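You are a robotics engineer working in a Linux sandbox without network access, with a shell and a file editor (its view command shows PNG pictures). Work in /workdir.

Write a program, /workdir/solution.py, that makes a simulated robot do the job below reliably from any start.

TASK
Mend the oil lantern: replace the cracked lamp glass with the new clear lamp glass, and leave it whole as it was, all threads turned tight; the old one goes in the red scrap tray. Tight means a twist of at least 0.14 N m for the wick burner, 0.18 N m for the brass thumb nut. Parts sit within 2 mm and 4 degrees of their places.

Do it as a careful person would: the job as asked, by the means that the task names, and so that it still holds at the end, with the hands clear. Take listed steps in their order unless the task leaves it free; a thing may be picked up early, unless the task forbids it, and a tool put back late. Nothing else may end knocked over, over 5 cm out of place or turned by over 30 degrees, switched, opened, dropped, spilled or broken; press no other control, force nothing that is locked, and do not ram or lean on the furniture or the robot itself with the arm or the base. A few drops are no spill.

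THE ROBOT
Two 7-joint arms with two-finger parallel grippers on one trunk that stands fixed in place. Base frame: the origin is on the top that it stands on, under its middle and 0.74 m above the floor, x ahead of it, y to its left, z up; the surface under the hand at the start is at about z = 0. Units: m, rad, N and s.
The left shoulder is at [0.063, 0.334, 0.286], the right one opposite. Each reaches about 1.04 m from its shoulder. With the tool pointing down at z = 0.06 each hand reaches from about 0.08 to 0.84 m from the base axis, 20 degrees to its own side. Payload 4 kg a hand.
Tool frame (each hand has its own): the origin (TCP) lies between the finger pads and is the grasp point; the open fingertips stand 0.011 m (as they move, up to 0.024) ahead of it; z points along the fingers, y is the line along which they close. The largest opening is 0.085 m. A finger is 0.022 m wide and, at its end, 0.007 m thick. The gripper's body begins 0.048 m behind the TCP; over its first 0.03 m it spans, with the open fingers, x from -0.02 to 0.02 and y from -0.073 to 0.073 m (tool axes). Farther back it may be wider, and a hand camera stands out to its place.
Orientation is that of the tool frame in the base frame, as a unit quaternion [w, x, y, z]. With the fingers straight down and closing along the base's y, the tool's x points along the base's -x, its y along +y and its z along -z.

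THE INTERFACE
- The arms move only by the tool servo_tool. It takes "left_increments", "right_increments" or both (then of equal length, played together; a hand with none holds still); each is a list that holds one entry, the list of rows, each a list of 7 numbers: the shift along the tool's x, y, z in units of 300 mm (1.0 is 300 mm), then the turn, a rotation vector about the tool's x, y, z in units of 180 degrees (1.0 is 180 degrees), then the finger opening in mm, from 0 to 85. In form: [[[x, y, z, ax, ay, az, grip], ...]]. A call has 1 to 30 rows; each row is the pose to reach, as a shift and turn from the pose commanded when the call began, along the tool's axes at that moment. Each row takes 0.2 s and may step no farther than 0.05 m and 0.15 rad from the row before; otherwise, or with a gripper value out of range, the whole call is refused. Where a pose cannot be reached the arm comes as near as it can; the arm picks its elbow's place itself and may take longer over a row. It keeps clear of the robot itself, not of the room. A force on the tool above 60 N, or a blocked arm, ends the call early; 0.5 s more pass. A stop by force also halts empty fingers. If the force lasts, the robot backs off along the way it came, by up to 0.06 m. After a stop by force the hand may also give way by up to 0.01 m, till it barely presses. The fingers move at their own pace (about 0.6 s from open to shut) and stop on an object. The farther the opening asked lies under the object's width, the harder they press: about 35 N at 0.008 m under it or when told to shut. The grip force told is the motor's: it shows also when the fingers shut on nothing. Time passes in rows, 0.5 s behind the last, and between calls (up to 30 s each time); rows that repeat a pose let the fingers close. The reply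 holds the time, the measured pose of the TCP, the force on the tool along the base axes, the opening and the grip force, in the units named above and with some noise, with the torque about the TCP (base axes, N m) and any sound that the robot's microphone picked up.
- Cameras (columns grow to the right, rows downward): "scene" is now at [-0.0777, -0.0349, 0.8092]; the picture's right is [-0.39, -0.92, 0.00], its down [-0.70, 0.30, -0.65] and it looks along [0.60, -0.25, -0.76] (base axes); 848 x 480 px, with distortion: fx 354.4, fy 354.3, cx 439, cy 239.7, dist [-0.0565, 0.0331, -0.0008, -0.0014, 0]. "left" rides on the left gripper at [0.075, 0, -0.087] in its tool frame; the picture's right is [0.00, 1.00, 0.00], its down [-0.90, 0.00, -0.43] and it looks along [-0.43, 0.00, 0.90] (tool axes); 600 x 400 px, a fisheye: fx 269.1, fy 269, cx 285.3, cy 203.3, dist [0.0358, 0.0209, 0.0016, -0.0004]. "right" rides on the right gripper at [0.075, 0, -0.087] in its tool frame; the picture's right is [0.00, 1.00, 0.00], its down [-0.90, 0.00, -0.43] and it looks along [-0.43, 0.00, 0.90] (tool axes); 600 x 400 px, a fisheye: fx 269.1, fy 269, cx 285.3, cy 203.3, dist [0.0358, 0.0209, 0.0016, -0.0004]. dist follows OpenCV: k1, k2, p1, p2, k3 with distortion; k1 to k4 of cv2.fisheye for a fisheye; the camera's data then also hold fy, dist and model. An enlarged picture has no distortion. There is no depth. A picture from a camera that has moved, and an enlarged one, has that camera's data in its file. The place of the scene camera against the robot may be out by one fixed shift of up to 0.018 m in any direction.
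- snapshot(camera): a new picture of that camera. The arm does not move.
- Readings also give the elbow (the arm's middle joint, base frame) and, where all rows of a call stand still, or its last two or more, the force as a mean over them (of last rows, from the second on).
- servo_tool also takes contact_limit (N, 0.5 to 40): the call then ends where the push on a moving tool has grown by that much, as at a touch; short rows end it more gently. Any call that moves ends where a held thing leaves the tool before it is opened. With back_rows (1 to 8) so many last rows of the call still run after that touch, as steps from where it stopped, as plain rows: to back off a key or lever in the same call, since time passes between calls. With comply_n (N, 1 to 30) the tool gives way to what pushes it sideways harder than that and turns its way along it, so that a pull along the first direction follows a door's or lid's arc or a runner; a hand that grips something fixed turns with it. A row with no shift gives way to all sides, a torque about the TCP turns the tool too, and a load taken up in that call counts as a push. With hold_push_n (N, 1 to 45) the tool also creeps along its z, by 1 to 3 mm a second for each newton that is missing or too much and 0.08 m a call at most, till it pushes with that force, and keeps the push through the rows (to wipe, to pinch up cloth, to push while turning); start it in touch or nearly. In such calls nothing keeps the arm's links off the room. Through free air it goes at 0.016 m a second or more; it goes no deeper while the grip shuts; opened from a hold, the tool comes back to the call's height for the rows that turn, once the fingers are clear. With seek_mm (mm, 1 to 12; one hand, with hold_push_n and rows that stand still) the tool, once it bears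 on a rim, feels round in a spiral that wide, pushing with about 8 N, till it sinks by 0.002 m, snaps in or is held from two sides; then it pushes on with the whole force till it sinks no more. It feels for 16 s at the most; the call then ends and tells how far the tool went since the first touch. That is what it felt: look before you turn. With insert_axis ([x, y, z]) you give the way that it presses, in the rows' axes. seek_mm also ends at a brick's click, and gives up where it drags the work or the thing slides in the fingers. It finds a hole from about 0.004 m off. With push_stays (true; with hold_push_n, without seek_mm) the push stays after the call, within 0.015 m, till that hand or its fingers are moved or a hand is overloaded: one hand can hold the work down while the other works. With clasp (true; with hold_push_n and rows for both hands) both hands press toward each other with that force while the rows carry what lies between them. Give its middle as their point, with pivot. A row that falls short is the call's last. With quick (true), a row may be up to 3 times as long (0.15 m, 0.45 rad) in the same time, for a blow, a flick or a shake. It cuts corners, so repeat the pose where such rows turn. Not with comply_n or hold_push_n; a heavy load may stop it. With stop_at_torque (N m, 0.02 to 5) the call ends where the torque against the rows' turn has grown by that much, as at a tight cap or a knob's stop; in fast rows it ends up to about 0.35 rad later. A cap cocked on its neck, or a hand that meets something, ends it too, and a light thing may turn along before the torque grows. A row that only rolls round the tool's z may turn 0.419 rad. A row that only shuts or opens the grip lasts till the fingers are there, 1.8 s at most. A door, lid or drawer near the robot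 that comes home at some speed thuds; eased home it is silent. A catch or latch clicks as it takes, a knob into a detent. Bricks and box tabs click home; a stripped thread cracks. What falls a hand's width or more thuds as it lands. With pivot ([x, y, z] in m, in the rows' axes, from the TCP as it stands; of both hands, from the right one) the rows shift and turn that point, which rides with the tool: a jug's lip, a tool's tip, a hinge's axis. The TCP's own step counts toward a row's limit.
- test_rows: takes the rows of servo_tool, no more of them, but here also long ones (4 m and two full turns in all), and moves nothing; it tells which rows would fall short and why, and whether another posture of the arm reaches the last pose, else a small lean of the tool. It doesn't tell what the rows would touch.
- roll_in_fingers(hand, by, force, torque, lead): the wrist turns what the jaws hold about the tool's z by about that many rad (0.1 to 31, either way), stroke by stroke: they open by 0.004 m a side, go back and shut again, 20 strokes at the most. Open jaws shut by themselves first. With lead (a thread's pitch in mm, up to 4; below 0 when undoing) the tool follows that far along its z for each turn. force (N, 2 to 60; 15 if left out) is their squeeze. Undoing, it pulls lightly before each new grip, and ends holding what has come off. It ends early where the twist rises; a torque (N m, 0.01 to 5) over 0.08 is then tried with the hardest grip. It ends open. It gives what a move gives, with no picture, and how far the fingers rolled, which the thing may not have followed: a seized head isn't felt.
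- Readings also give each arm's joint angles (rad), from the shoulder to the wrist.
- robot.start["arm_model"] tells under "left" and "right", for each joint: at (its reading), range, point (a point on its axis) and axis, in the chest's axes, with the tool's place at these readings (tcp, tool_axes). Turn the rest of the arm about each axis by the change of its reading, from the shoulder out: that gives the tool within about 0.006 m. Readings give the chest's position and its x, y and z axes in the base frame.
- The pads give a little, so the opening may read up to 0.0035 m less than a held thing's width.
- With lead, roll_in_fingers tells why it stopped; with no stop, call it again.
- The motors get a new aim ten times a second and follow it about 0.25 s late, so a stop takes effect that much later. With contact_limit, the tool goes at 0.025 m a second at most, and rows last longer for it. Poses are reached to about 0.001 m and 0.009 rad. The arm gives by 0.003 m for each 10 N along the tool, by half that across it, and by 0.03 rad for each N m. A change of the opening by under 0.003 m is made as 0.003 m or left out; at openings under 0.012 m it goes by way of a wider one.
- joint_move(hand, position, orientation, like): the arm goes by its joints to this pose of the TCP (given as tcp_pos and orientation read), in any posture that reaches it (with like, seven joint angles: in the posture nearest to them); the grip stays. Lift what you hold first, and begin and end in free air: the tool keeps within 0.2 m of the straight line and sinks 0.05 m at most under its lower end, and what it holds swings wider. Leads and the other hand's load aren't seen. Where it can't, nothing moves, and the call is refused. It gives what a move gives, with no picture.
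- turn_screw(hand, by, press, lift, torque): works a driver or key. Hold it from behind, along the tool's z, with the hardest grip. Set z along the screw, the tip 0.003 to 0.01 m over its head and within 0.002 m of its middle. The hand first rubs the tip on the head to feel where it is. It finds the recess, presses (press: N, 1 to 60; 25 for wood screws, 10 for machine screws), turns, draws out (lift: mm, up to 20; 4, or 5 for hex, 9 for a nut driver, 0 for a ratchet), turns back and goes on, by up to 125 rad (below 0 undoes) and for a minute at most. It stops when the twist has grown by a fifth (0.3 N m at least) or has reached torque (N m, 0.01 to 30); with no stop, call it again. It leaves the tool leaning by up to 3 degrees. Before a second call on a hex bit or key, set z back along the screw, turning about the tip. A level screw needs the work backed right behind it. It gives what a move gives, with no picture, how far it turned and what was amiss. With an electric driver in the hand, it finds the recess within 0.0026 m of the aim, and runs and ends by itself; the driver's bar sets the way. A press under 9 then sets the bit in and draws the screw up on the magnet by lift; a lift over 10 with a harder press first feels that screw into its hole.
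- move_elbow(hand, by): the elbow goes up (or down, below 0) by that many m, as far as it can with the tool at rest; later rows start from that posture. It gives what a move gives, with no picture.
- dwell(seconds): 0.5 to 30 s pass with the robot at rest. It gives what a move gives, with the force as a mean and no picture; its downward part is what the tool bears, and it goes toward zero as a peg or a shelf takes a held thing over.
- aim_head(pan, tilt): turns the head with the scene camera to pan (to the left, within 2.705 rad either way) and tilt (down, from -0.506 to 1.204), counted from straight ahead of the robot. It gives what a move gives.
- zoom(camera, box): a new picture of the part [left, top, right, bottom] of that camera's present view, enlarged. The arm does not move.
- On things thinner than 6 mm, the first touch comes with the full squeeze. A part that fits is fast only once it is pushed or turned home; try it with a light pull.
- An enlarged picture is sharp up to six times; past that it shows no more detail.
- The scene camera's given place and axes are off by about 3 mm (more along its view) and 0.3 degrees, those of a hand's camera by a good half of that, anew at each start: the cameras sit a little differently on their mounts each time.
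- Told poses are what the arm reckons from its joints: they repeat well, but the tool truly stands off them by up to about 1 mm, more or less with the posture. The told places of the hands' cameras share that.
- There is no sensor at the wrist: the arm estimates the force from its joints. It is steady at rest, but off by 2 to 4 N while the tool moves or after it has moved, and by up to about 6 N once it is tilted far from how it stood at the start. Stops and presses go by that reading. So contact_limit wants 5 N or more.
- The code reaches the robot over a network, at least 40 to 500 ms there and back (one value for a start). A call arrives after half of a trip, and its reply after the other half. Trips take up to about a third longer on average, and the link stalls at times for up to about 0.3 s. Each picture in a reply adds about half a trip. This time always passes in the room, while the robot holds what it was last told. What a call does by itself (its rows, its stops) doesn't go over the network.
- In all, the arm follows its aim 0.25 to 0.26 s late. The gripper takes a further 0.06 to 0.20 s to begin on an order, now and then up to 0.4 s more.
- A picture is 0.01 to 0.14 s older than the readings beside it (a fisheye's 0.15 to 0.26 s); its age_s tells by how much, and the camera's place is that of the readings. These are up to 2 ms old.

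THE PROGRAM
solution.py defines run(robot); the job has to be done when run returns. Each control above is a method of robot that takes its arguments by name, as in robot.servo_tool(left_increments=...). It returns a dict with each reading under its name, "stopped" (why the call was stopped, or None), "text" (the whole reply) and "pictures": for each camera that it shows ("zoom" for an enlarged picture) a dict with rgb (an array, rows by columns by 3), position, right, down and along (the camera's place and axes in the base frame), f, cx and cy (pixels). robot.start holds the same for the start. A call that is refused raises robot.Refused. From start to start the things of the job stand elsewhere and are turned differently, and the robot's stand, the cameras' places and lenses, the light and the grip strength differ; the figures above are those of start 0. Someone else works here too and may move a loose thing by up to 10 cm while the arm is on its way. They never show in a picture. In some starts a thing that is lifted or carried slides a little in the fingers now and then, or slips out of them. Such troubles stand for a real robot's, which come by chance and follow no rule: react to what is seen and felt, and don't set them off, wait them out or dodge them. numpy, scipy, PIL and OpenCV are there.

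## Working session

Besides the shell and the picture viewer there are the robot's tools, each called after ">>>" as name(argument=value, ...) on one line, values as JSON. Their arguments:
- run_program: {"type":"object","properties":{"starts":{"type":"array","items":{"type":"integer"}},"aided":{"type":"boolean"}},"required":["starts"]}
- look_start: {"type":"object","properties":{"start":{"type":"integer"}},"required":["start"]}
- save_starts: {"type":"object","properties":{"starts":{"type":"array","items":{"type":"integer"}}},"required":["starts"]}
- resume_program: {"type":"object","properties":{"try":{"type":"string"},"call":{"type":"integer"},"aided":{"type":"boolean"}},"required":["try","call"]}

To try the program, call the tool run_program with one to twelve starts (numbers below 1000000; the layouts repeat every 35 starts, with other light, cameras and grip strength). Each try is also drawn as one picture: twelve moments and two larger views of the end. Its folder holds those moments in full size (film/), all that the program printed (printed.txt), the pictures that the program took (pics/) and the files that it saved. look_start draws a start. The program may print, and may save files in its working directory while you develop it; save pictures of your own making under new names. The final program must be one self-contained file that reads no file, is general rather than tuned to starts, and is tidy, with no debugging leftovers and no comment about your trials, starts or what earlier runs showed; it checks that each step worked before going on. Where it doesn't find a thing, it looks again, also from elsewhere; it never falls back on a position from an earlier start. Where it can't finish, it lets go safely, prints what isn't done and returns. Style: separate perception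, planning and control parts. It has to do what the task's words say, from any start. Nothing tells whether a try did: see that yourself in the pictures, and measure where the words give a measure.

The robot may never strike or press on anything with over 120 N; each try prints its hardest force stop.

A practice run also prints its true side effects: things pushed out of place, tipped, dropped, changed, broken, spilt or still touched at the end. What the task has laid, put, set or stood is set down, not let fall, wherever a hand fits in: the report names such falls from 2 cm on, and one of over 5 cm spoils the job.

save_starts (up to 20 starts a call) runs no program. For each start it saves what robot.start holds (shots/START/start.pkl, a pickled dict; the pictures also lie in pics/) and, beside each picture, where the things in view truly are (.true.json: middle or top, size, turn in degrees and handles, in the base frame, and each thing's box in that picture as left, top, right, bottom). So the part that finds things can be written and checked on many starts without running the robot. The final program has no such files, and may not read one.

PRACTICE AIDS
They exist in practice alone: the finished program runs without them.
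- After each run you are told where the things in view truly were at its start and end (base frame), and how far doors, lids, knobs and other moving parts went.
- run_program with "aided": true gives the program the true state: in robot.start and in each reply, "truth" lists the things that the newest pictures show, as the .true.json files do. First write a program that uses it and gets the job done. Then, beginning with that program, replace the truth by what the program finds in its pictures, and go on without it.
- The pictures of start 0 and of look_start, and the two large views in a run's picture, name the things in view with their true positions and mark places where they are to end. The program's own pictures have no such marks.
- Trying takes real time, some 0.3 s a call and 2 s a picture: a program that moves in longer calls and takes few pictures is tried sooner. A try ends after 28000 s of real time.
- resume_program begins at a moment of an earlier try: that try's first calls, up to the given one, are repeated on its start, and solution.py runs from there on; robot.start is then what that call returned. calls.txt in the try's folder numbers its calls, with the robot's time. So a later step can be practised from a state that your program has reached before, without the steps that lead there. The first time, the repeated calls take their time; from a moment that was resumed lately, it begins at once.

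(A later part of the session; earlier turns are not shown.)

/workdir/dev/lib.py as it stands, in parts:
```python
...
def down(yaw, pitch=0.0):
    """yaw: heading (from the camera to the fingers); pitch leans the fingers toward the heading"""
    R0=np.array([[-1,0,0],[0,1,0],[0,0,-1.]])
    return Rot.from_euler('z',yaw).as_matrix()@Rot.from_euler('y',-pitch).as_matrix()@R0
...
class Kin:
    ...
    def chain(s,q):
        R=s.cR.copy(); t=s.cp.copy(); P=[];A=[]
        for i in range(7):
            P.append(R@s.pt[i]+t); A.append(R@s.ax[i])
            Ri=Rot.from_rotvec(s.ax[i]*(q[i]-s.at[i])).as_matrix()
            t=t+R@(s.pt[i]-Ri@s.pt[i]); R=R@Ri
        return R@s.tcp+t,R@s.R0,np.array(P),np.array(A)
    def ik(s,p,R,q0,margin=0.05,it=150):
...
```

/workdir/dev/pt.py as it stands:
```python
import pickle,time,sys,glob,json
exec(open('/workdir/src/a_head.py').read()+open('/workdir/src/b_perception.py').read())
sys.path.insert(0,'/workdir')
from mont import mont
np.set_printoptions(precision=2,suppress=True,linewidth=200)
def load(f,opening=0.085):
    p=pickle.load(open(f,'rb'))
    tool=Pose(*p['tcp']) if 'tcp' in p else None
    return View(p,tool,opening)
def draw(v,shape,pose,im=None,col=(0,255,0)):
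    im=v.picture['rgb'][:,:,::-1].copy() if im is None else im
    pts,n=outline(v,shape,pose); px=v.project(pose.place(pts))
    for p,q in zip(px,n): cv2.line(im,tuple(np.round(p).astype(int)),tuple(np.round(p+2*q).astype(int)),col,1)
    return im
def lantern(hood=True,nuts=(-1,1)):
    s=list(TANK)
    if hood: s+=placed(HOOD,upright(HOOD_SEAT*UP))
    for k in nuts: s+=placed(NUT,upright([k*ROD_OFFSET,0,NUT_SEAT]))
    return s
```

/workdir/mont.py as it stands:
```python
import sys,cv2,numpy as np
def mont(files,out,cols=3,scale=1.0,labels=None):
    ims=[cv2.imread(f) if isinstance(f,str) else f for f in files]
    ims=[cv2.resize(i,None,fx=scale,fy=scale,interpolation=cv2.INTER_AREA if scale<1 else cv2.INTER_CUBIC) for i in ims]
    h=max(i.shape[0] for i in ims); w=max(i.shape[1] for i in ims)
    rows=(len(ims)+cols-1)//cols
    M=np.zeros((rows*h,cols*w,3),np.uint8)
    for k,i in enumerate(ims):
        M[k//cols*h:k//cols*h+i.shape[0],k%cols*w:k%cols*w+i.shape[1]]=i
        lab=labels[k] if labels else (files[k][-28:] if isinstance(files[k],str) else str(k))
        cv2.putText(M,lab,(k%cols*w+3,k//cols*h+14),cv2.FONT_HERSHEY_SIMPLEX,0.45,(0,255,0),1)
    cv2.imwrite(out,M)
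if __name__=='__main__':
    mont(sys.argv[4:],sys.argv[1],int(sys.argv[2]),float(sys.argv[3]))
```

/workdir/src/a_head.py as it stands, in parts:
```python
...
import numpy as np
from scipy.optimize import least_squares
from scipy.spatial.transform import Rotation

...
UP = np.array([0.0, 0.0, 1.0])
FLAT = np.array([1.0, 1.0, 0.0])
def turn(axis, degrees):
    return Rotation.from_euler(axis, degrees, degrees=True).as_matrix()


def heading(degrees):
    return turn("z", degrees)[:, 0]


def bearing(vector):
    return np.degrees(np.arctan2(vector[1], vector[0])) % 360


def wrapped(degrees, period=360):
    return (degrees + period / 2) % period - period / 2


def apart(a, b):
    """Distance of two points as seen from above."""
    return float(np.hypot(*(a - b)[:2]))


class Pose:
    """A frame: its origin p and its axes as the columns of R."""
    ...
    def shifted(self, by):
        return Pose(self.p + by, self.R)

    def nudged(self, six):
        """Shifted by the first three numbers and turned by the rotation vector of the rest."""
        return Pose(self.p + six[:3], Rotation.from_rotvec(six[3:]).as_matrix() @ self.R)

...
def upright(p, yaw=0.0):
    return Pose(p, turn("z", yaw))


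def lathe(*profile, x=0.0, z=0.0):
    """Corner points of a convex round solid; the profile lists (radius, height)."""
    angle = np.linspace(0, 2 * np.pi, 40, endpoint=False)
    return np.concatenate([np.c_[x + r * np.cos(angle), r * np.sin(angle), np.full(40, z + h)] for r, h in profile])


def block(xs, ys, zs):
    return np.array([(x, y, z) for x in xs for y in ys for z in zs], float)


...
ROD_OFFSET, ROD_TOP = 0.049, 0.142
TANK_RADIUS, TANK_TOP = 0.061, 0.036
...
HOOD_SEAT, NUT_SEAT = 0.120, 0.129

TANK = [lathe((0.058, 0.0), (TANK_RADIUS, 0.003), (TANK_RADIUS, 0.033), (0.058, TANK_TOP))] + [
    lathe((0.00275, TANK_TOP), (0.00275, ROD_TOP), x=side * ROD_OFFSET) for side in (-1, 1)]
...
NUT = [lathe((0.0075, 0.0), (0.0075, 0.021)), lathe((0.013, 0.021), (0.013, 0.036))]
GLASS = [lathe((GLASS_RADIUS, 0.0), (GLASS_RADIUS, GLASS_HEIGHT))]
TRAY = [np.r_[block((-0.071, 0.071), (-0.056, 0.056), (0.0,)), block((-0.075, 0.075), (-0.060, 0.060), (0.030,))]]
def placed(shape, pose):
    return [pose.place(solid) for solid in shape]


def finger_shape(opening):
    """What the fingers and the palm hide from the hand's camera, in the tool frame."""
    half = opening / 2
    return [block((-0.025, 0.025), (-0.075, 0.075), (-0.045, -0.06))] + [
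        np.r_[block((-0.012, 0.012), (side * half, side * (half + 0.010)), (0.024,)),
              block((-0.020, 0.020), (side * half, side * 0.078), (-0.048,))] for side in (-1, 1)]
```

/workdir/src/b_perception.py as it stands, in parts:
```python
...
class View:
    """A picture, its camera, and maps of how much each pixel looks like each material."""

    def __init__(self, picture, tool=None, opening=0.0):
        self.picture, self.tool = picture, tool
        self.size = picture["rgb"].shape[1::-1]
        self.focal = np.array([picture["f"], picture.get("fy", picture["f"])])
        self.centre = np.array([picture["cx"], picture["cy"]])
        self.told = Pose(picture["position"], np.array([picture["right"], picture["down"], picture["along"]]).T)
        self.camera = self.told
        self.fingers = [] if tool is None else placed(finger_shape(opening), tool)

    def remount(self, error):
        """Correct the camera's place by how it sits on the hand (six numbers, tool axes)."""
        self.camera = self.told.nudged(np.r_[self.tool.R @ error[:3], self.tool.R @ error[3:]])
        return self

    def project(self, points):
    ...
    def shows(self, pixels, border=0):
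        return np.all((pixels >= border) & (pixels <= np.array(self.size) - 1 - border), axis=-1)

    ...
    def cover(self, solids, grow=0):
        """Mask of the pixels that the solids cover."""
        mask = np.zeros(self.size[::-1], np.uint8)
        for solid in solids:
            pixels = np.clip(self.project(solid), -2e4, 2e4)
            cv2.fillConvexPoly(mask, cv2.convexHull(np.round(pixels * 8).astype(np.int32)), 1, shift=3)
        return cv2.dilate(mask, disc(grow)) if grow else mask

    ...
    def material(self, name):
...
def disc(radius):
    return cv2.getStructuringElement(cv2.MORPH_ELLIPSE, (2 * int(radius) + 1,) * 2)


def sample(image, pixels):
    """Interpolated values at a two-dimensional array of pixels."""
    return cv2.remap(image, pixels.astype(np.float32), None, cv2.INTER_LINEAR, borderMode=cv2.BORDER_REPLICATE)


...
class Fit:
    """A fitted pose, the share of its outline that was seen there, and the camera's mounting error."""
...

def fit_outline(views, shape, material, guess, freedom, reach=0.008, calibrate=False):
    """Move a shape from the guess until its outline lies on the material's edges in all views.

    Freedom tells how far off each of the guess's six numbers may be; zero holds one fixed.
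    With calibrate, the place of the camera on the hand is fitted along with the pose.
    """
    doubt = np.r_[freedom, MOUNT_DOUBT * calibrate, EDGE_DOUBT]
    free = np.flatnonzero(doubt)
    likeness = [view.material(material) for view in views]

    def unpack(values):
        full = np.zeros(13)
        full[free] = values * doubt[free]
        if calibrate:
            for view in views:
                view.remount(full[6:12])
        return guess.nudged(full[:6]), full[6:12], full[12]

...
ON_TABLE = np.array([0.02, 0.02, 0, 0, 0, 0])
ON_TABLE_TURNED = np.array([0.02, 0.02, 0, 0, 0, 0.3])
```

View /workdir/v/m2.png

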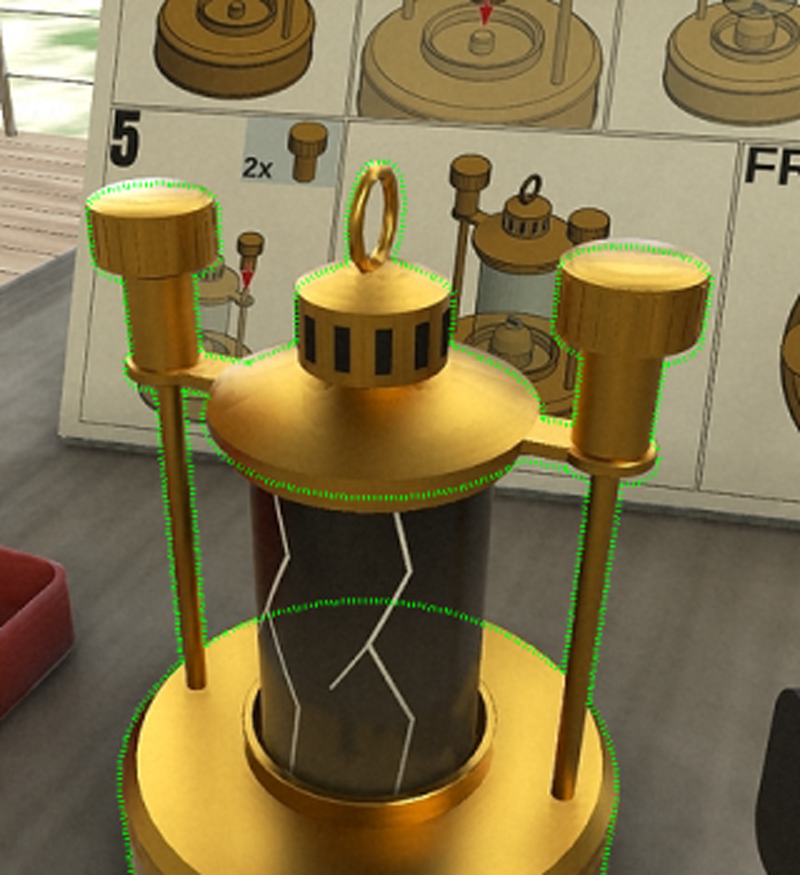

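```bash
cd /workdir; python3 - <<'EOF'
s=open('src/a_head.py').read()
a=s.index('TANK = ['); b=s.index('GLASS = [')
s=s[:a]+'''TANK = [lathe((0.060, 0.0), (TANK_RADIUS, 0.001), (TANK_RADIUS, 0.0326), (0.0576, TANK_TOP))] + [
    lathe((0.00275, TANK_TOP), (0.00275, ROD_TOP), x=side * ROD_OFFSET) for side in (-1, 1)]
HOOD = [lathe((0.030, 0.0), (0.0343, 0.007), (0.0343, 0.009), (0.015, 0.020)),
        lathe((0.015, 0.020), (0.015, 0.033), (0.004, 0.039)),
        lathe((0.0105, -0.0012), (0.0105, 0.0012)) @ turn("y", 90) + 0.0475 * UP,
        block((-0.043, 0.043), (-0.006, 0.006), (0.0065, 0.009))] + [
    lathe((0.0088, 0.0065), (0.0088, 0.009), x=side * ROD_OFFSET) for side in (-1, 1)]
NUT = [lathe((0.0072, 0.0), (0.0072, 0.0235)), lathe((0.0128, 0.0235), (0.0128, 0.0355), (0.0123, 0.036))]
'''+s[b:]
open('src/a_head.py','w').write(s)
s=open('src/b_perception.py').read()
s+='''GRID_STEP = 0.005
GRID = np.stack(np.meshgrid(np.arange(0.0, 1.0, GRID_STEP), np.arange(-0.8, 0.5, GRID_STEP), [0.0], indexing="ij"), -1)[:, :, 0]


def likely_places(views, shape, material, count, places=GRID.reshape(-1, 3)):
    """The places where the shape would best explain a lone patch of the material in the views."""
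    corners = np.concatenate(shape)
    corners = corners[np.unique(np.argmax(corners @ PROBES.T, axis=0))]
    middle = corners.mean(axis=0)
    total, seen, struck = np.zeros(len(places)), np.zeros(len(places)), np.zeros(len(places), bool)
    looks = []
    for view in views:
        pixels = view.project(places + middle)
        likeness = view.material(material) * (1 - view.hidden)
        shown = view.shows(pixels) & (sample(view.hidden, pixels.reshape(-1, 2, 2)).ravel() == 0)
        struck |= shown & (sample(cv2.blur(likeness, (7, 7)), pixels.reshape(-1, 2, 2)).ravel() > 0.25)
        looks.append((view, cv2.integral(likeness), shown))
    for view, sums, shown in looks:
        chosen = np.flatnonzero(shown & struck)
        pixels = view.project(places[chosen, None] + corners)
        low, high = pixels.min(axis=1), pixels.max(axis=1)
        inner, inner_area = box_sums(sums, low, high)
        outer, outer_area = box_sums(sums, low - 0.2 * (high - low), high + 0.2 * (high - low))
        total[chosen] += inner / (inner_area + 1) - 1.5 * (outer - inner) / (outer_area - inner_area + 1)
        seen[chosen] += 1
    score = total / (seen + 0.5)
    found = []
    while len(found) < count and score.max() > 0.05:
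        found.append(places[np.argmax(score)])
        score[np.linalg.norm(places - found[-1], axis=1) < 0.5 * np.ptp(corners[:, :2], axis=0).max()] = 0
    return found


PROBES = np.array([turn("z", around) @ turn("y", up)[:, 0] for around in range(0, 360, 30) for up in (-60, -10, 10, 60)])


def box_sums(sums, low, high):
    limit = np.array(sums.shape[::-1]) - 1
    (left, top), (right, bottom) = (np.clip(np.round(corner), 0, limit).astype(int).T for corner in (low, high))
    return sums[bottom, right] - sums[top, right] - sums[bottom, left] + sums[top, left], (right - left) * (bottom - top)


def bare_table(view, known):
    """Which cells of GRID are table that is bare, or on which one of the known solids stands."""
    green, yellow, bright = cv2.GaussianBlur(view.tones, (0, 0), 1.0).transpose(2, 0, 1)
    slope = np.hypot(cv2.Sobel(bright, -1, 1, 0), cv2.Sobel(bright, -1, 0, 1)) / 8
    smooth = (np.abs(green) < 0.09) & (np.abs(yellow) < 0.12) & (bright > -0.9) & (slope < 0.03) & (view.hidden == 0)
    labels = cv2.connectedComponents(cv2.morphologyEx(smooth.astype(np.uint8), cv2.MORPH_OPEN, disc(2)), connectivity=4)[1]
    things = view.cover(known, 7)
    around = np.bincount(labels[view.cover(known, 14) > things], minlength=labels.max() + 1)
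    around[0] = 0
    table = np.isin(labels, np.flatnonzero(around > 0.15 * around.sum())) | (things > 0)
    table = cv2.dilate(cv2.morphologyEx(table.astype(np.uint8), cv2.MORPH_CLOSE, disc(4)), disc(2))
    pixels = view.project(GRID)
    return (sample(table, pixels) > 0) & view.shows(pixels)
'''
open('src/b_perception.py','w').write(s)
EOF
cat >> dev/pt.py <<'EOF'
def quat(q): return Rotation.from_quat([*q[1:],q[0]]).as_matrix()
def start_views(s):
    st=pickle.load(open(f'/workdir/shots/{s}/start.pkl','rb'))
    vs=[View(st['pictures']['scene'])]+[View(st['pictures'][h],Pose(st[h+'_tcp_pos'],quat(st[h+'_orientation'])),0.085) for h in('left','right')]
    T={}
    for c in ('scene','left','right'):
        for t in json.load(open(f'/workdir/shots/{s}/pics/000_{c}.true.json'))['things']:
            if 'centre' in t: T[t['name']]=t
    return vs,T
EOF
cat > t5.py <<'EOF'
exec(open('dev/pt.py').read())
for s in range(35):
    if s==13: continue
    vs,T=start_views(s); t=time.time()
    C=np.array(T['lantern hood']['centre'])
    ps=likely_places(vs,lantern(nuts=()),'brass',3)
    print(s,[round(apart(p,C)*1000) for p in ps],end='; ')
print(time.time()-t)
ims=[]
for s in (2,3,4,5):
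    v=load(f'runs/013_start{s}/w0.pkl'); T={t['name']:t for t in v.picture['truth'] if 'centre' in t}; known=[]
    for name,sh,mat,yaws,tn in (('lantern',lantern(),'brass',(0,30,60,90,120,150),'lantern hood'),('glass',GLASS,'clear',(0,),'clear lamp glass'),('tray',TRAY,'red',(0,45,90,135),'red scrap tray')):
        t=time.time(); fs=[]
        for p in likely_places([v],lantern(nuts=()) if name=='lantern' else sh,mat,3):
            fs.append(max((fit_outline([v],sh,mat,upright(p,y),ON_TABLE_TURNED if len(yaws)>1 else ON_TABLE,0.02) for y in yaws),key=lambda f:f.match))
        print(s,name,[(round(apart(f.pose.p,np.array(T[tn]['centre']))*1000),round(f.pose.yaw),round(f.match,2)) for f in fs],round(time.time()-t,1))
        known+=placed(sh,max(fs,key=lambda f:f.match).pose)
    m=bare_table(v,known); im=v.picture['rgb'][:,:,::-1].copy()
    px=np.round(v.project(GRID[m])).astype(int); im[px[:,1],px[:,0]]=(0,255,0); ims.append(im)
mont(ims,'v/m.png',2,1)
EOF
python3 t5.py
```

```text
0 [9, 606, 275]; 1 [11, 591, 52]; 2 [6, 600, 57]; 3 [4, 606, 67]; 4 [6, 269, 606]; 5 [6, 611, 57]; 6 [6, 610, 660]; 7 [3, 60, 411]; 8 [8, 56, 594]; 9 [18, 45, 221]; 10 [3, 60, 260]; 11 [9, 68, 418]; 12 [6, 57, 596]; 14 [21, 43, 414]; 15 [10, 54, 422]; 16 [7, 55, 607]; 17 [13, 225, 54]; 18 [2, 61, 418]; 19 [25, 36, 414]; 20 [2, 596, 61]; 21 [4, 626, 66]; 22 [7, 55, 613]; 23 [6, 302, 279]; 24 [14, 47, 307]; 25 [5, 600, 65]; 26 [6, 57, 192]; 27 [6, 57, 606]; 28 [3, 604, 422]; 29 [3, 63, 267]; 30 [7, 55, 419]; 31 [10, 54, 614]; 32 [8, 58, 300]; 33 [3, 60, 597]; 34 [4, 604, 66]; 0.13161516189575195
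2 lantern [(5, 135, np.float64(1.0)), (173, 15, np.float64(0.33)), (606, 358, np.float64(0.33))] 1.1
2 glass [(5, 0, np.float64(0.98)), (5, 0, np.float64(0.98)), (410, 0, np.float64(0.17))] 0.0
2 tray [(5, 135, np.float64(0.9)), (26, 45, np.float64(0.41)), (5, 135, np.float64(0.9))] 0.1
3 lantern [(3, 135, np.float64(0.99)), (276, 348, np.float64(0.37)), (202, 181, np.float64(0.17))] 1.1
3 glass [(3, 0, np.float64(0.98)), (3, 0, np.float64(0.98)), (421, 0, np.float64(0.41))] 0.0
3 tray [(4, 135, np.float64(0.9)), (25, 45, np.float64(0.4)), (20, 45, np.float64(0.41))] 0.1
4 lantern [(5, 134, np.float64(0.96)), (273, 2, np.float64(0.38)), (202, 3, np.float64(0.19))] 1.1
4 glass [(5, 0, np.float64(0.97)), (434, 0, np.float64(0.2)), (426, 0, np.float64(0.21))] 0.0
4 tray [(6, 136, np.float64(0.89)), (6, 136, np.float64(0.89)), (6, 135, np.float64(0.89))] 0.1
5 lantern [(4, 135, np.float64(1.0)), (197, 346, np.float64(0.36)), (609, 121, np.float64(0.28))] 1.1
5 glass [(3, 0, np.float64(0.95)), (3, 0, np.float64(0.95)), (3, 0, np.float64(0.96))] 0.0
5 tray [(6, 136, np.float64(0.85)), (6, 136, np.float64(0.85)), (19, 46, np.float64(0.4))] 0.1
```

View /workdir/v/m.png

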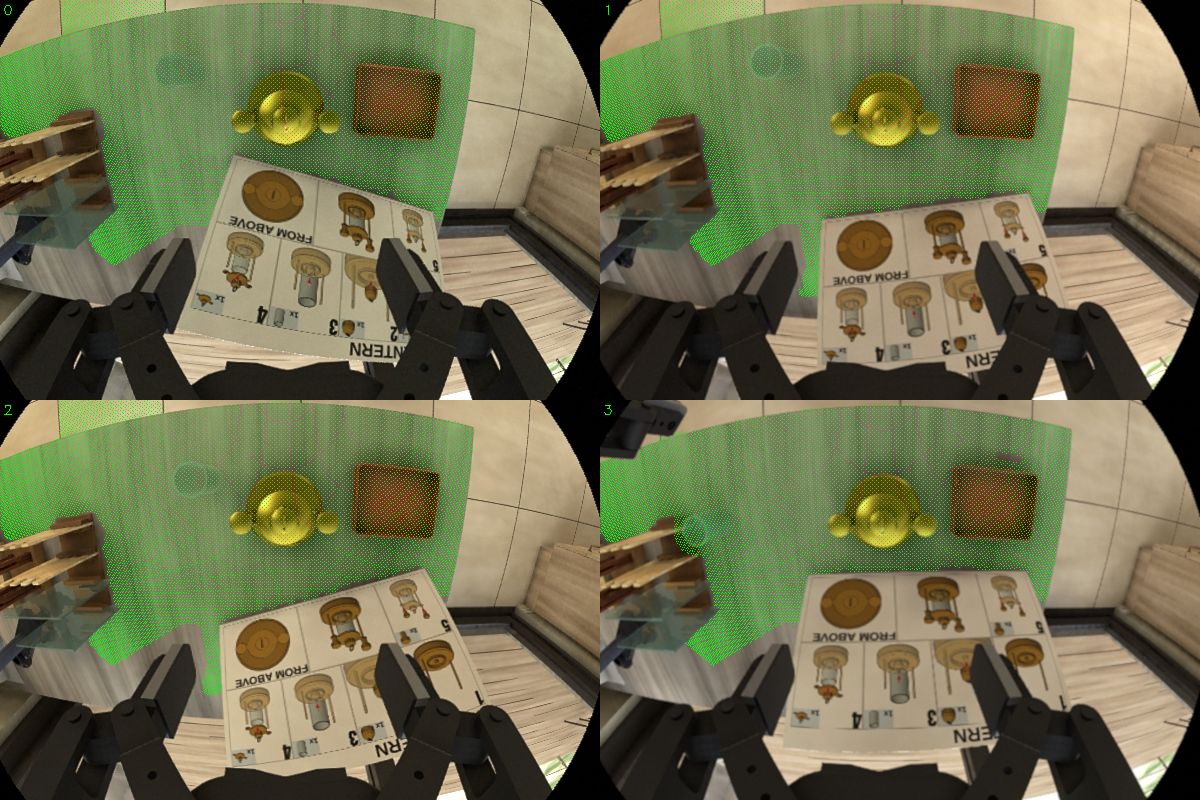

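```bash
cd /workdir; python3 - <<'EOF'
s=open('src/b_perception.py').read()
a=s.index('def bare_table')
s=s[:a]+'''def bare_table(view, known):
    """Which cells of GRID are table that is bare, or on which one of the known solids stands."""
    things = view.cover(known, 7)
    beside = (view.cover(known, 22) > things) & (view.hidden == 0)
    tones = cv2.GaussianBlur(view.tones, (0, 0), 1.0)
    green, yellow, bright = (tones - np.median(tones[beside], axis=0)).transpose(2, 0, 1)
    shade = bright + 1.5 * yellow
    slope = np.hypot(cv2.Sobel(shade, -1, 1, 0), cv2.Sobel(shade, -1, 0, 1)) / 8
    plain = (np.abs(green) < 0.09) & (np.abs(yellow) < 0.08) & (shade > -0.8) & (shade < 0.4) & (slope < 0.03)
    plain = cv2.morphologyEx((plain & (view.hidden == 0)).astype(np.uint8), cv2.MORPH_OPEN, disc(3))
    labels = cv2.connectedComponents(plain, connectivity=4)[1]
    around = np.bincount(labels[beside], minlength=labels.max() + 1)
    around[0] = 0
    table = np.isin(labels, np.flatnonzero(around > 0.15 * around.sum())) | (things > 0)
    table = cv2.dilate(cv2.morphologyEx(table.astype(np.uint8), cv2.MORPH_CLOSE, disc(6)), disc(2))
    pixels = view.project(GRID)
    return (sample(table, pixels) > 0) & view.shows(pixels)
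'''
open('src/b_perception.py','w').write(s)
EOF
cat > t6.py <<'EOF'
exec(open('dev/pt.py').read())
ims=[]
def go(v,T):
    P=lambda n:upright(np.array(T[n]['centre'])*FLAT,T[n]['yaw'])
    known=placed(lantern(),P('lantern hood'))+placed(GLASS,P('clear lamp glass'))+placed(TRAY,upright(P('lantern hood').p+[0.148,-0.12,0],135))
    m=bare_table(v,known); im=v.picture['rgb'][:,:,::-1].copy()
    px=np.round(v.project(GRID[m])).astype(int); im[px[:,1],px[:,0]]=(0,255,0); ims.append(im)
for s in (2,3,4,5):
    v=load(f'runs/013_start{s}/w0.pkl'); go(v,{t['name']:t for t in v.picture['truth'] if 'centre' in t})
for s in (0,6,7,8,9,10,11,12,14,15,16,17,18,19,20,21):
    vs,T=start_views(s); go(vs[1],T)
mont(ims,'v/m.png',4,0.6)
EOF
python3 t6.py
```

```text
(no output)
```

View /workdir/v/m.png

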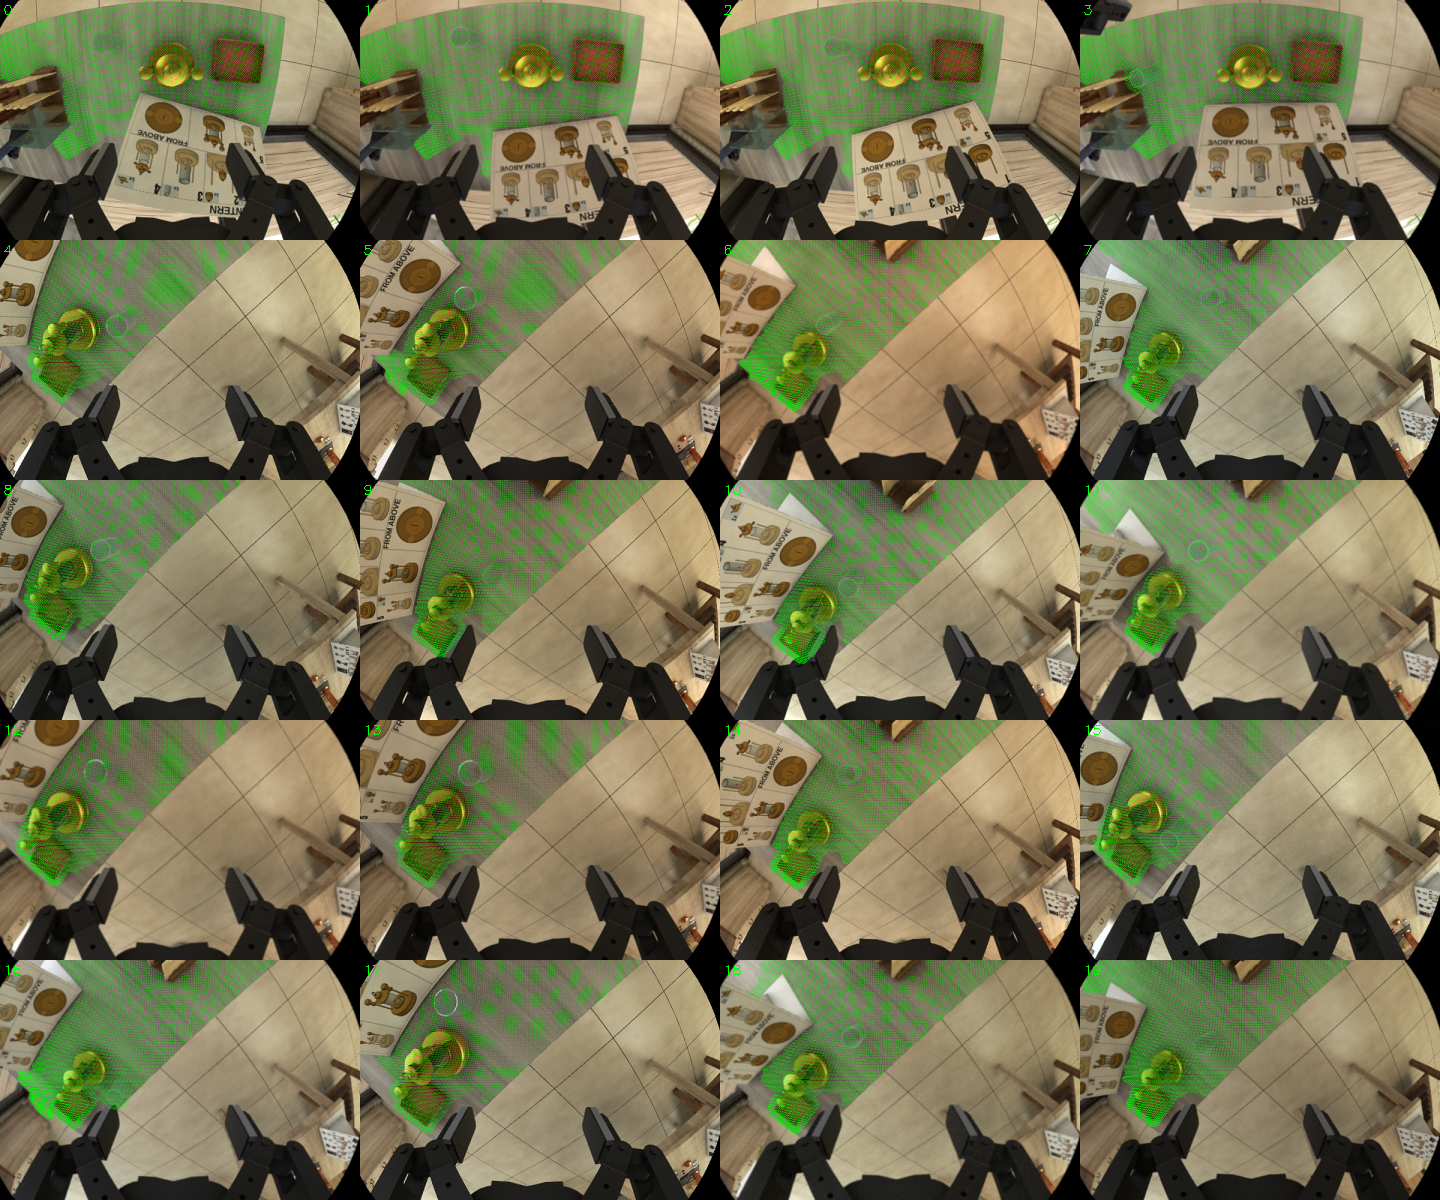

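```bash
cd /workdir; cat > t7.py <<'EOF'
exec(open('dev/lib.py').read())
st=pickle.load(open('shots/1/start.pkl','rb')); K=Kin(st,'left'); rad=np.radians
u=np.array([.7071,-.7071,0]); v=np.array([.7071,.7071,0]); Z=np.array([0,0,1.])
np.set_printoptions(precision=2,suppress=True)
for du,dv in ((0,0),(0.05,0),(0.1,0),(0.15,0),(0.05,-0.06),(0.05,0.08),(-0.1,0)):
    C=np.array([0.5586,-0.2616,0])+du*u+dv*v; out=[]
    for pitch in (45,55,62):
        ok=[]
        for y in range(235,330,10):
            R=down(rad(y),rad(pitch)); t=C+0.05*v+0.036*Z-R@[0.011,0,0.024]
            q=K.ik(t,R,[0.33,0.79,-0.11,1.44,-1.2,0.81,-1.2])
            if q is not None and q[3]>0.45: ok.append(y)
        out.append((pitch,ok[:1]+ok[-1:]))
    print(du,dv,out)
for p in ([0.58,0.12,0.30],[0.55,0.2,0.32]):
    q=K.ik(np.array(p),down(rad(275),rad(55)),[0.33,0.79,-0.11,1.44,-1.2,0.81,-1.2]); print(q,K.chain(q)[2][3] if q is not None else None)
print(K.rng.T)
EOF
python3 t7.py; cat > t8.py <<'EOF'
exec(open('dev/pt.py').read())
o=[]
for s in range(35):
    if s==13: continue
    vs,T=start_views(s); v=vs[1]; C=np.array(T['lantern hood']['centre'])*FLAT
    px=v.project(np.array([C+[-0.1+a,0.1+b,0] for a in np.arange(-.06,.06,.01) for b in np.arange(-.06,.06,.01)])).astype(int)
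    c=np.median(v.picture['rgb'][px[:,1].clip(0,399),px[:,0].clip(0,599)],0)+4; o.append([np.log(c[1]/c[0]),np.log(c[1]/c[2]),np.log(c[1])])
print(np.min(o,0),np.median(o,0),np.max(o,0))
EOF
python3 t8.py; grep -h "test_rows" -r runs/*/solution.py | head -3; grep -rh "short" runs/00[4-9]*/printed.txt | cut -c1-300 | head -5
```

```text
0 0 [(45, [255, 325]), (55, [255, 325]), (62, [255, 325])]
0.05 0 [(45, [265, 325]), (55, [265, 325]), (62, [265, 325])]
0.1 0 [(45, [275, 325]), (55, [275, 325]), (62, [275, 325])]
0.15 0 [(45, [295, 315]), (55, [285, 325]), (62, [285, 325])]
0.05 -0.06 [(45, [265, 325]), (55, [255, 325]), (62, [255, 325])]
0.05 0.08 [(45, [265, 325]), (55, [265, 325]), (62, [265, 325])]
-0.1 0 [(45, [235, 325]), (55, [235, 325]), (62, [235, 325])]
[-0.1   0.58 -0.02  1.53 -1.02  1.26 -1.12] [0.29 0.36 0.64]
[-0.25  0.52  0.02  1.56 -0.96  1.42 -1.05] [0.26 0.39 0.65]
[[-3.05 -2.2  -3.05  0.03 -3.05 -2.04 -3.05]
 [ 3.05  2.2   3.05  2.53  3.05  2.04  3.05]]
[-0.17  0.07  4.56] [-0.07  0.15  4.74] [0.06 0.24 4.92]
```

```bash
cd /workdir; python3 - <<'EOF'
s=open('src/a_head.py').read()
s=s.replace("from scipy.optimize import least_squares\n","")
s+='''

def tool_axes(yaw, pitch=0.0):
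    """Fingers down; yaw points from the hand's camera to them, and pitch leans them that way."""
    return turn("z", yaw) @ turn("y", -pitch) @ np.diag([-1.0, 1.0, -1.0])


def tool_angles(axes):
    return (bearing(axes[:, 1]) - 90) % 360, np.degrees(np.arctan2(-axes[2, 0], -axes[2, 2]))


class Part:
    """A part of the lantern: how it looks, where it belongs, how it is gripped, where it is now."""

    def __init__(self, name, shape, material, seat, width, grip_height, gape, squeeze, state="fitted"):
        self.name, self.shape, self.material, self.seat = name, shape, material, upright(seat)
        self.width, self.grip_height, self.gape, self.squeeze = width, grip_height, gape, squeeze
        corners = np.concatenate(shape)
        self.height, self.radius = corners[:, 2].max(), np.hypot(*corners[:, :2].T).max()
        self.state = state  # "fitted", "started" (a nut on its rod, not tight), "loose", "held" or "scrapped"
        self.pose = None    # in the base frame; while it is held, in the tool's

    @property
    def on_lantern(self):
        return self.state in ("fitted", "started")


class Scene:
    """What is known about the table and the things on it."""

    def __init__(self):
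        self.lantern = self.tray = self.table = self.tall = None
        self.burner_tight = False
        self.nuts = [Part("thumb nut", NUT, "brass", (side * ROD_OFFSET, 0, NUT_SEAT), 0.025, 0.034, 38, 15)
                     for side in (-1, 1)]
        self.hood = Part("hood", HOOD, "brass", HOOD_SEAT * UP, 0.030, 0.043, 50, 15)
        self.old_glass = Part("cracked glass", GLASS, "dark", TANK_TOP * UP, 0.051, 0.082, 76, 47)
        self.new_glass = Part("clear glass", GLASS, "clear", TANK_TOP * UP, 0.051, 0.082, 76, 47, "loose")
        self.parts = [*self.nuts, self.hood, self.old_glass, self.new_glass]

    def lantern_shape(self, material=None):
        """The tank with the parts that are on it now, or with those of one material."""
        return TANK + [solid for part in self.parts if part.on_lantern and material in (None, part.material)
                       for solid in placed(part.shape, part.seat)]

    def solids(self, but=None):
        """Everything known that stands on the table."""
        solids = placed(self.lantern_shape(), self.lantern) + (placed(TRAY, self.tray) if self.tray else [])
        for part in self.parts:
            if part is not but and part.state in ("loose", "scrapped") and part.pose:
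                solids += placed(part.shape, part.pose)
        return solids
'''
open('src/a_head.py','w').write(s)

s=open('src/b_perception.py').read()
s=s.replace('''    def __init__(self, picture, tool=None, opening=0.0):''','''    def __init__(self, picture, tool=None, fingers=()):''')
s=s.replace('''        self.fingers = [] if tool is None else placed(finger_shape(opening), tool)
''','''        self.fingers = fingers
''')
s=s.replace('''def fit_outline(views, shape, material, guess, freedom, reach=0.008, calibrate=False):''','''def fit_outline(views, shape, material, guess, freedom, reach=0.008, axes=np.eye(3), calibrate=False):''')
s=s.replace('''    Freedom tells how far off each of the guess's six numbers may be; zero holds one fixed.
''','''    Freedom tells how far the guess may be off along and about the axes; zero holds it fixed.
''')
s=s.replace("return guess.nudged(full[:6]), full[6:12], full[12]","return guess.nudged(full[:6], axes), full[6:12], full[12]")
s=s.replace("self.told.nudged(np.r_[self.tool.R @ error[:3], self.tool.R @ error[3:]])","self.told.nudged(error, self.tool.R)")
a=s.index('def bare_table')
s=s[:a]+'''def search(view, shape, material, turns=(0,)):
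    """The best fit of an upright shape anywhere on the table, tried at the given turns."""
    freedom = ON_TABLE_TURNED if len(turns) > 1 else ON_TABLE
    fits = [fit_outline([view], shape, material, upright(place, yaw), freedom, 0.02)
            for place in likely_places([view], shape, material, 4) for yaw in turns]
    return max(fits, key=lambda fit: fit.match, default=Fit(None))


def map_table(view, known):
    """Two masks over GRID: table that is bare or bears a known solid, and unknown things that may be tall."""
    things = view.cover(known, 7)
    beside = (view.cover(known, 22) > things) & (view.hidden == 0)
    tones = cv2.GaussianBlur(view.tones, (0, 0), 1.0)
    green, yellow, bright = (tones - np.median(tones[beside], axis=0)).transpose(2, 0, 1)
    shade = bright + 1.5 * yellow
    slope = np.hypot(cv2.Sobel(shade, -1, 1, 0), cv2.Sobel(shade, -1, 0, 1)) / 8
    plain = (np.abs(green) < 0.09) & (np.abs(yellow) < 0.08) & (shade > -0.8) & (shade < 0.4) & (slope < 0.03)
    plain = cv2.morphologyEx((plain & (view.hidden == 0)).astype(np.uint8), cv2.MORPH_OPEN, disc(3))
    labels = cv2.connectedComponents(plain, connectivity=4)[1]
    around = np.bincount(labels[beside], minlength=labels.max() + 1)
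    around[0] = 0
    table = np.isin(labels, np.flatnonzero(around > 0.15 * around.sum())) | (things > 0)
    table = cv2.dilate(cv2.morphologyEx(table.astype(np.uint8), cv2.MORPH_CLOSE, disc(6)), disc(2))
    # Past the table's edge lies the plain floor; what stands on the table has colour or dark marks.
    marked = ((np.abs(green) > 0.15) | (np.abs(yellow) > 0.35) | (bright < -0.7)) & (table == 0) & (view.hidden == 0)
    marked = cv2.morphologyEx(marked.astype(np.uint8), cv2.MORPH_OPEN, disc(2))
    pixels = view.project(GRID)
    shown = view.shows(pixels)
    table, marked, hidden = ((sample(mask, pixels) > 0) & shown for mask in (table, marked, view.hidden))
    return table, ~table & ((distance_to(marked) < 0.09) | hidden)


def distance_to(cells):
    """For each cell of GRID, how far it is to the nearest of the given cells."""
    return cv2.distanceTransform((~cells).astype(np.uint8), cv2.DIST_L2, 5) * GRID_STEP
'''
open('src/b_perception.py','w').write(s)
s=open('src/a_head.py').read()
s=s.replace('''    def nudged(self, six):
        """Shifted by the first three numbers and turned by the rotation vector of the rest."""
        return Pose(self.p + six[:3], Rotation.from_rotvec(six[3:]).as_matrix() @ self.R)''','''    def nudged(self, six, axes):
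        """Shifted by the first three numbers and turned by the rotation vector of the rest."""
        return Pose(self.p + axes @ six[:3], Rotation.from_rotvec(axes @ six[3:]).as_matrix() @ self.R)''')
open('src/a_head.py','w').write(s)
s=open('dev/pt.py').read()
s=s.replace("return View(p,tool,opening)","return View(p,tool,placed(finger_shape(opening),tool) if tool else [])")
s=s.replace("[View(st['pictures'][h],Pose(st[h+'_tcp_pos'],quat(st[h+'_orientation'])),0.085) for h in('left','right')]","[View(st['pictures'][h],t,placed(finger_shape(0.085),t)) for h in('left','right') for t in [Pose(st[h+'_tcp_pos'],quat(st[h+'_orientation']))]]")
s=s.replace("+open('/workdir/src/b_perception.py').read()","+open('/workdir/src/b_perception.py').read()+open('/workdir/src/c_planning.py').read()")
open('dev/pt.py','w').write(s)
EOF
cat > src/c_planning.py <<'EOF'


# ======================================================================================
# Planning
# ======================================================================================

WRIST_LOW, WRIST_HIGH = 70.0, 310.0  # the yaws between which the right hand turns at ease
WRIST_MIDDLE = (WRIST_LOW + WRIST_HIGH) / 2
YAWS = np.arange(90.0, 291.0, 22.5)
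STEADY_PITCH = 55.0
FINGERTIP_EDGE = np.array([0.011, 0.0, 0.024])


def hand_balls(opening):
    """Balls (x, y, z, radius) in the tool frame that together enclose a hand and its wrist."""
    half = opening / 2000
    balls = [(0, 0, -0.075, 0.028), (0, 0, -0.125, 0.046), (0, 0, -0.18, 0.05), (0, 0, -0.24, 0.055),
             (0.078, 0, -0.100, 0.028), (0.045, 0, -0.115, 0.028)]
    for side in (-1, 1):
        balls += [(0, side * (half + 0.003), 0.011, 0.012), (0, side * (half + 0.006), -0.010, 0.013),
                  (0, side * (half + 0.014), -0.034, 0.017), (0, side * (0.036 + 0.4 * half), -0.068, 0.022)]
    return np.array(balls)


class Room:
    """How much room there is among the things on the table."""

    def __init__(self, scene, but=None, steadying=None):
        self.heights = np.where(scene.tall, 0.28, -1.0).astype(np.float32)
        solids = scene.solids(but)
        if steadying:
            solids += [lathe((ball[3] + 0.015, 0.28)) + steadying.place(ball[:3]) * FLAT for ball in hand_balls(0)]
        for solid in sorted(solids, key=lambda solid: solid[:, 2].max()):
            cells = np.round((solid[:, :2] - GRID[0, 0, :2]) / GRID_STEP)[:, ::-1].astype(np.int32)
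            layer = cv2.fillConvexPoly(np.full_like(self.heights, -1), cv2.convexHull(cells), float(solid[:, 2].max()))
            self.heights = np.maximum(self.heights, layer)
        self.distances = {}

    def beside(self, points, height):
        """Distance from the points to the nearest thing that reaches above the height."""
        level = int(np.floor(height / 0.005))
        if level not in self.distances:
            self.distances[level] = distance_to(self.heights > level * 0.005)
        cells = (points[..., 1::-1] - GRID[0, 0, 1::-1]) / GRID_STEP
        return sample(self.distances[level], cells if cells.ndim == 3 else cells.reshape(1, 1, 2)).squeeze()

    def for_hand(self, points, height, axes, opening):
        """The least gap around a hand that comes down from above with its TCP at that height over the points."""
        return np.min([self.beside(points + axes @ ball[:3], height + axes[2] @ ball[:3] - ball[3]) - ball[3]
                       for ball in hand_balls(opening)], axis=0)


def yaw_near(yaw, period, wish=WRIST_MIDDLE):
    """Of the yaws that are as good as the given one, that nearest to the wish."""
    return wish + wrapped(yaw - wish, period)


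def across_rods(pose):
    """The yaw at which the fingers close along the line of the rods, or of the hood's eyes."""
    return yaw_near(pose.yaw + 90, 180)


def choose_grip_yaw(scene, part, point, steadying):
    """The yaw that leaves most room for gripping the part at the point, and that room."""
    room = Room(scene, part, steadying)
    yaws = YAWS
    if part is scene.hood:
        yaws = [yaw for yaw in (part.pose.yaw + np.array([90, 270])) % 360 if 35 < yaw < 335]
    gaps = [room.for_hand(point, point[2], tool_axes(yaw), part.gape) for yaw in yaws]
    return max(zip(yaws, gaps), key=lambda choice: min(choice[1], 0.03) - 2e-5 * abs(choice[0] - WRIST_MIDDLE))


def choose_spots(scene, part, steadying):
    """Places and yaws for setting the part down on the table, the best first."""
    room = Room(scene, part, steadying)
    off_edge = distance_to(~scene.table & ~scene.tall)
    off_lantern = np.linalg.norm(GRID - scene.lantern.p, axis=-1)
    around_part = room.beside(GRID, 0.0) - part.radius
    liking = np.minimum(off_edge, 0.13) + np.minimum(around_part, 0.04) - 0.3 * np.abs(off_lantern - 0.16)
    allowed = scene.table & (off_edge > part.radius + 0.025) & (around_part > 0.008) & (off_lantern < 0.35)
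    choices = []
    for yaw in YAWS:
        gap = room.for_hand(GRID, part.grip_height, tool_axes(yaw), part.gape)
        score = np.where(allowed & (gap > 0.004), liking + 5 * np.minimum(gap, 0.022), -np.inf)
        cell = np.unravel_index(np.argmax(score), score.shape)
        if np.isfinite(score[cell]):
            choices.append((score[cell] - 1e-4 * abs(yaw - WRIST_MIDDLE), GRID[cell], yaw))
    return [choice[1:] for choice in sorted(choices, key=lambda choice: -choice[0])]


def steadying_poses(scene):
    """Poses in which the left hand's shut fingertips rest on the tank between the rods, the best first."""
    side = yaw_near(scene.lantern.yaw + 90, 180, 60)
    touch = scene.lantern.p + 0.049 * heading(side) + TANK_TOP * UP
    return [Pose(touch - axes @ FINGERTIP_EDGE, axes)
            for axes in (tool_axes(yaw, STEADY_PITCH) for yaw in (275, 265, 255, 285, 295))]


def parts_in_way(scene, pose):
    """The loose parts that the left hand would come too near on its way to that pose."""
    balls = hand_balls(0)
    centres = np.concatenate([pose.shifted(-back * pose.R[:, 2] * FLAT).place(balls[:, :3]) for back in (0, 0.02, 0.04)])
    radii = np.tile(balls[:, 3], 3)
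    blocking = []
    for part in scene.parts:
        if part.state == "loose" and part.pose:
            corners = np.concatenate(placed(part.shape, part.pose))
            offsets = centres[:, None] - corners
            offsets[..., 2] = np.maximum(offsets[..., 2], 0)
            if np.min(np.linalg.norm(offsets, axis=-1) - radii[:, None]) < 0.014:
                blocking.append(part)
    return blocking


def next_step(scene):
    """What is to be done next and to which part, or None once the lantern is mended."""
    if scene.old_glass.state != "scrapped":
        if scene.old_glass.on_lantern:
            for nut in scene.nuts:
                if nut.on_lantern:
                    return "unscrew", nut
            if scene.hood.on_lantern:
                return "take off", scene.hood
        return "scrap", scene.old_glass
    if not scene.burner_tight:
        return "check burner", None
    for part in (scene.new_glass, scene.hood):
        if not part.on_lantern:
            return "put on", part
    for nut in scene.nuts:
        if nut.state != "fitted":
            return ("tighten" if nut.on_lantern else "put on"), nut
    return None
EOF
cat > t9.py <<'EOF'
exec(open('dev/pt.py').read())
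ims=[]
for s in (2,3,4,5):
    v=load(f'runs/013_start{s}/w0.pkl'); S=Scene(); t=time.time()
    S.lantern=search(v,S.lantern_shape('brass'),'brass',range(0,180,30)).pose
    S.tray=search(v,TRAY,'red',(0,45,90,135)).pose; S.new_glass.pose=search(v,GLASS,'clear').pose
    S.table,S.tall=map_table(v,S.solids()); t1=time.time()
    H=steadying_poses(S); way=[len(parts_in_way(S,h)) for h in H]; h=H[int(np.argmin(way))]
    im=v.picture['rgb'][:,:,::-1].copy(); out=[]
    for part in (*S.nuts,S.hood):
        part.state='held'; sp=choose_spots(S,part,h); p,y=sp[0]; part.state='loose'; part.pose=upright(p,y+90); out.append((len(sp),y)); draw(v,part.shape,part.pose,im,(0,0,255))
    print(s,way,out,choose_grip_yaw(S,S.new_glass,S.new_glass.pose.p+0.082*UP,None),round(t1-t,1),round(time.time()-t1,1))
    px=np.round(v.project(GRID[Room(S,None,h).heights>0.2])).astype(int); px=px[v.shows(px)]; im[px[:,1],px[:,0]]=(255,0,0); ims.append(im)
mont(ims,'v/m.png',2,1)
EOF
python3 t9.py
```

```text
2 [0, 0, 0, 1, 1] [(9, np.float64(225.0)), (9, np.float64(225.0)), (9, np.float64(180.0))] (np.float64(180.0), np.float64(0.05806419986486435)) 2.0 0.4
3 [0, 0, 0, 1, 1] [(9, np.float64(180.0)), (9, np.float64(225.0)), (9, np.float64(180.0))] (np.float64(180.0), np.float64(0.07011724996566773)) 1.8 0.4
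4 [1, 0, 0, 1, 1] [(9, np.float64(202.5)), (9, np.float64(225.0)), (9, np.float64(180.0))] (np.float64(157.5), np.float64(0.0391959770321846)) 1.8 0.4
5 [0, 0, 0, 0, 0] [(9, np.float64(247.5)), (9, np.float64(270.0)), (9, np.float64(180.0))] (np.float64(180.0), np.float64(0.042812503576278686)) 1.8 0.4
```

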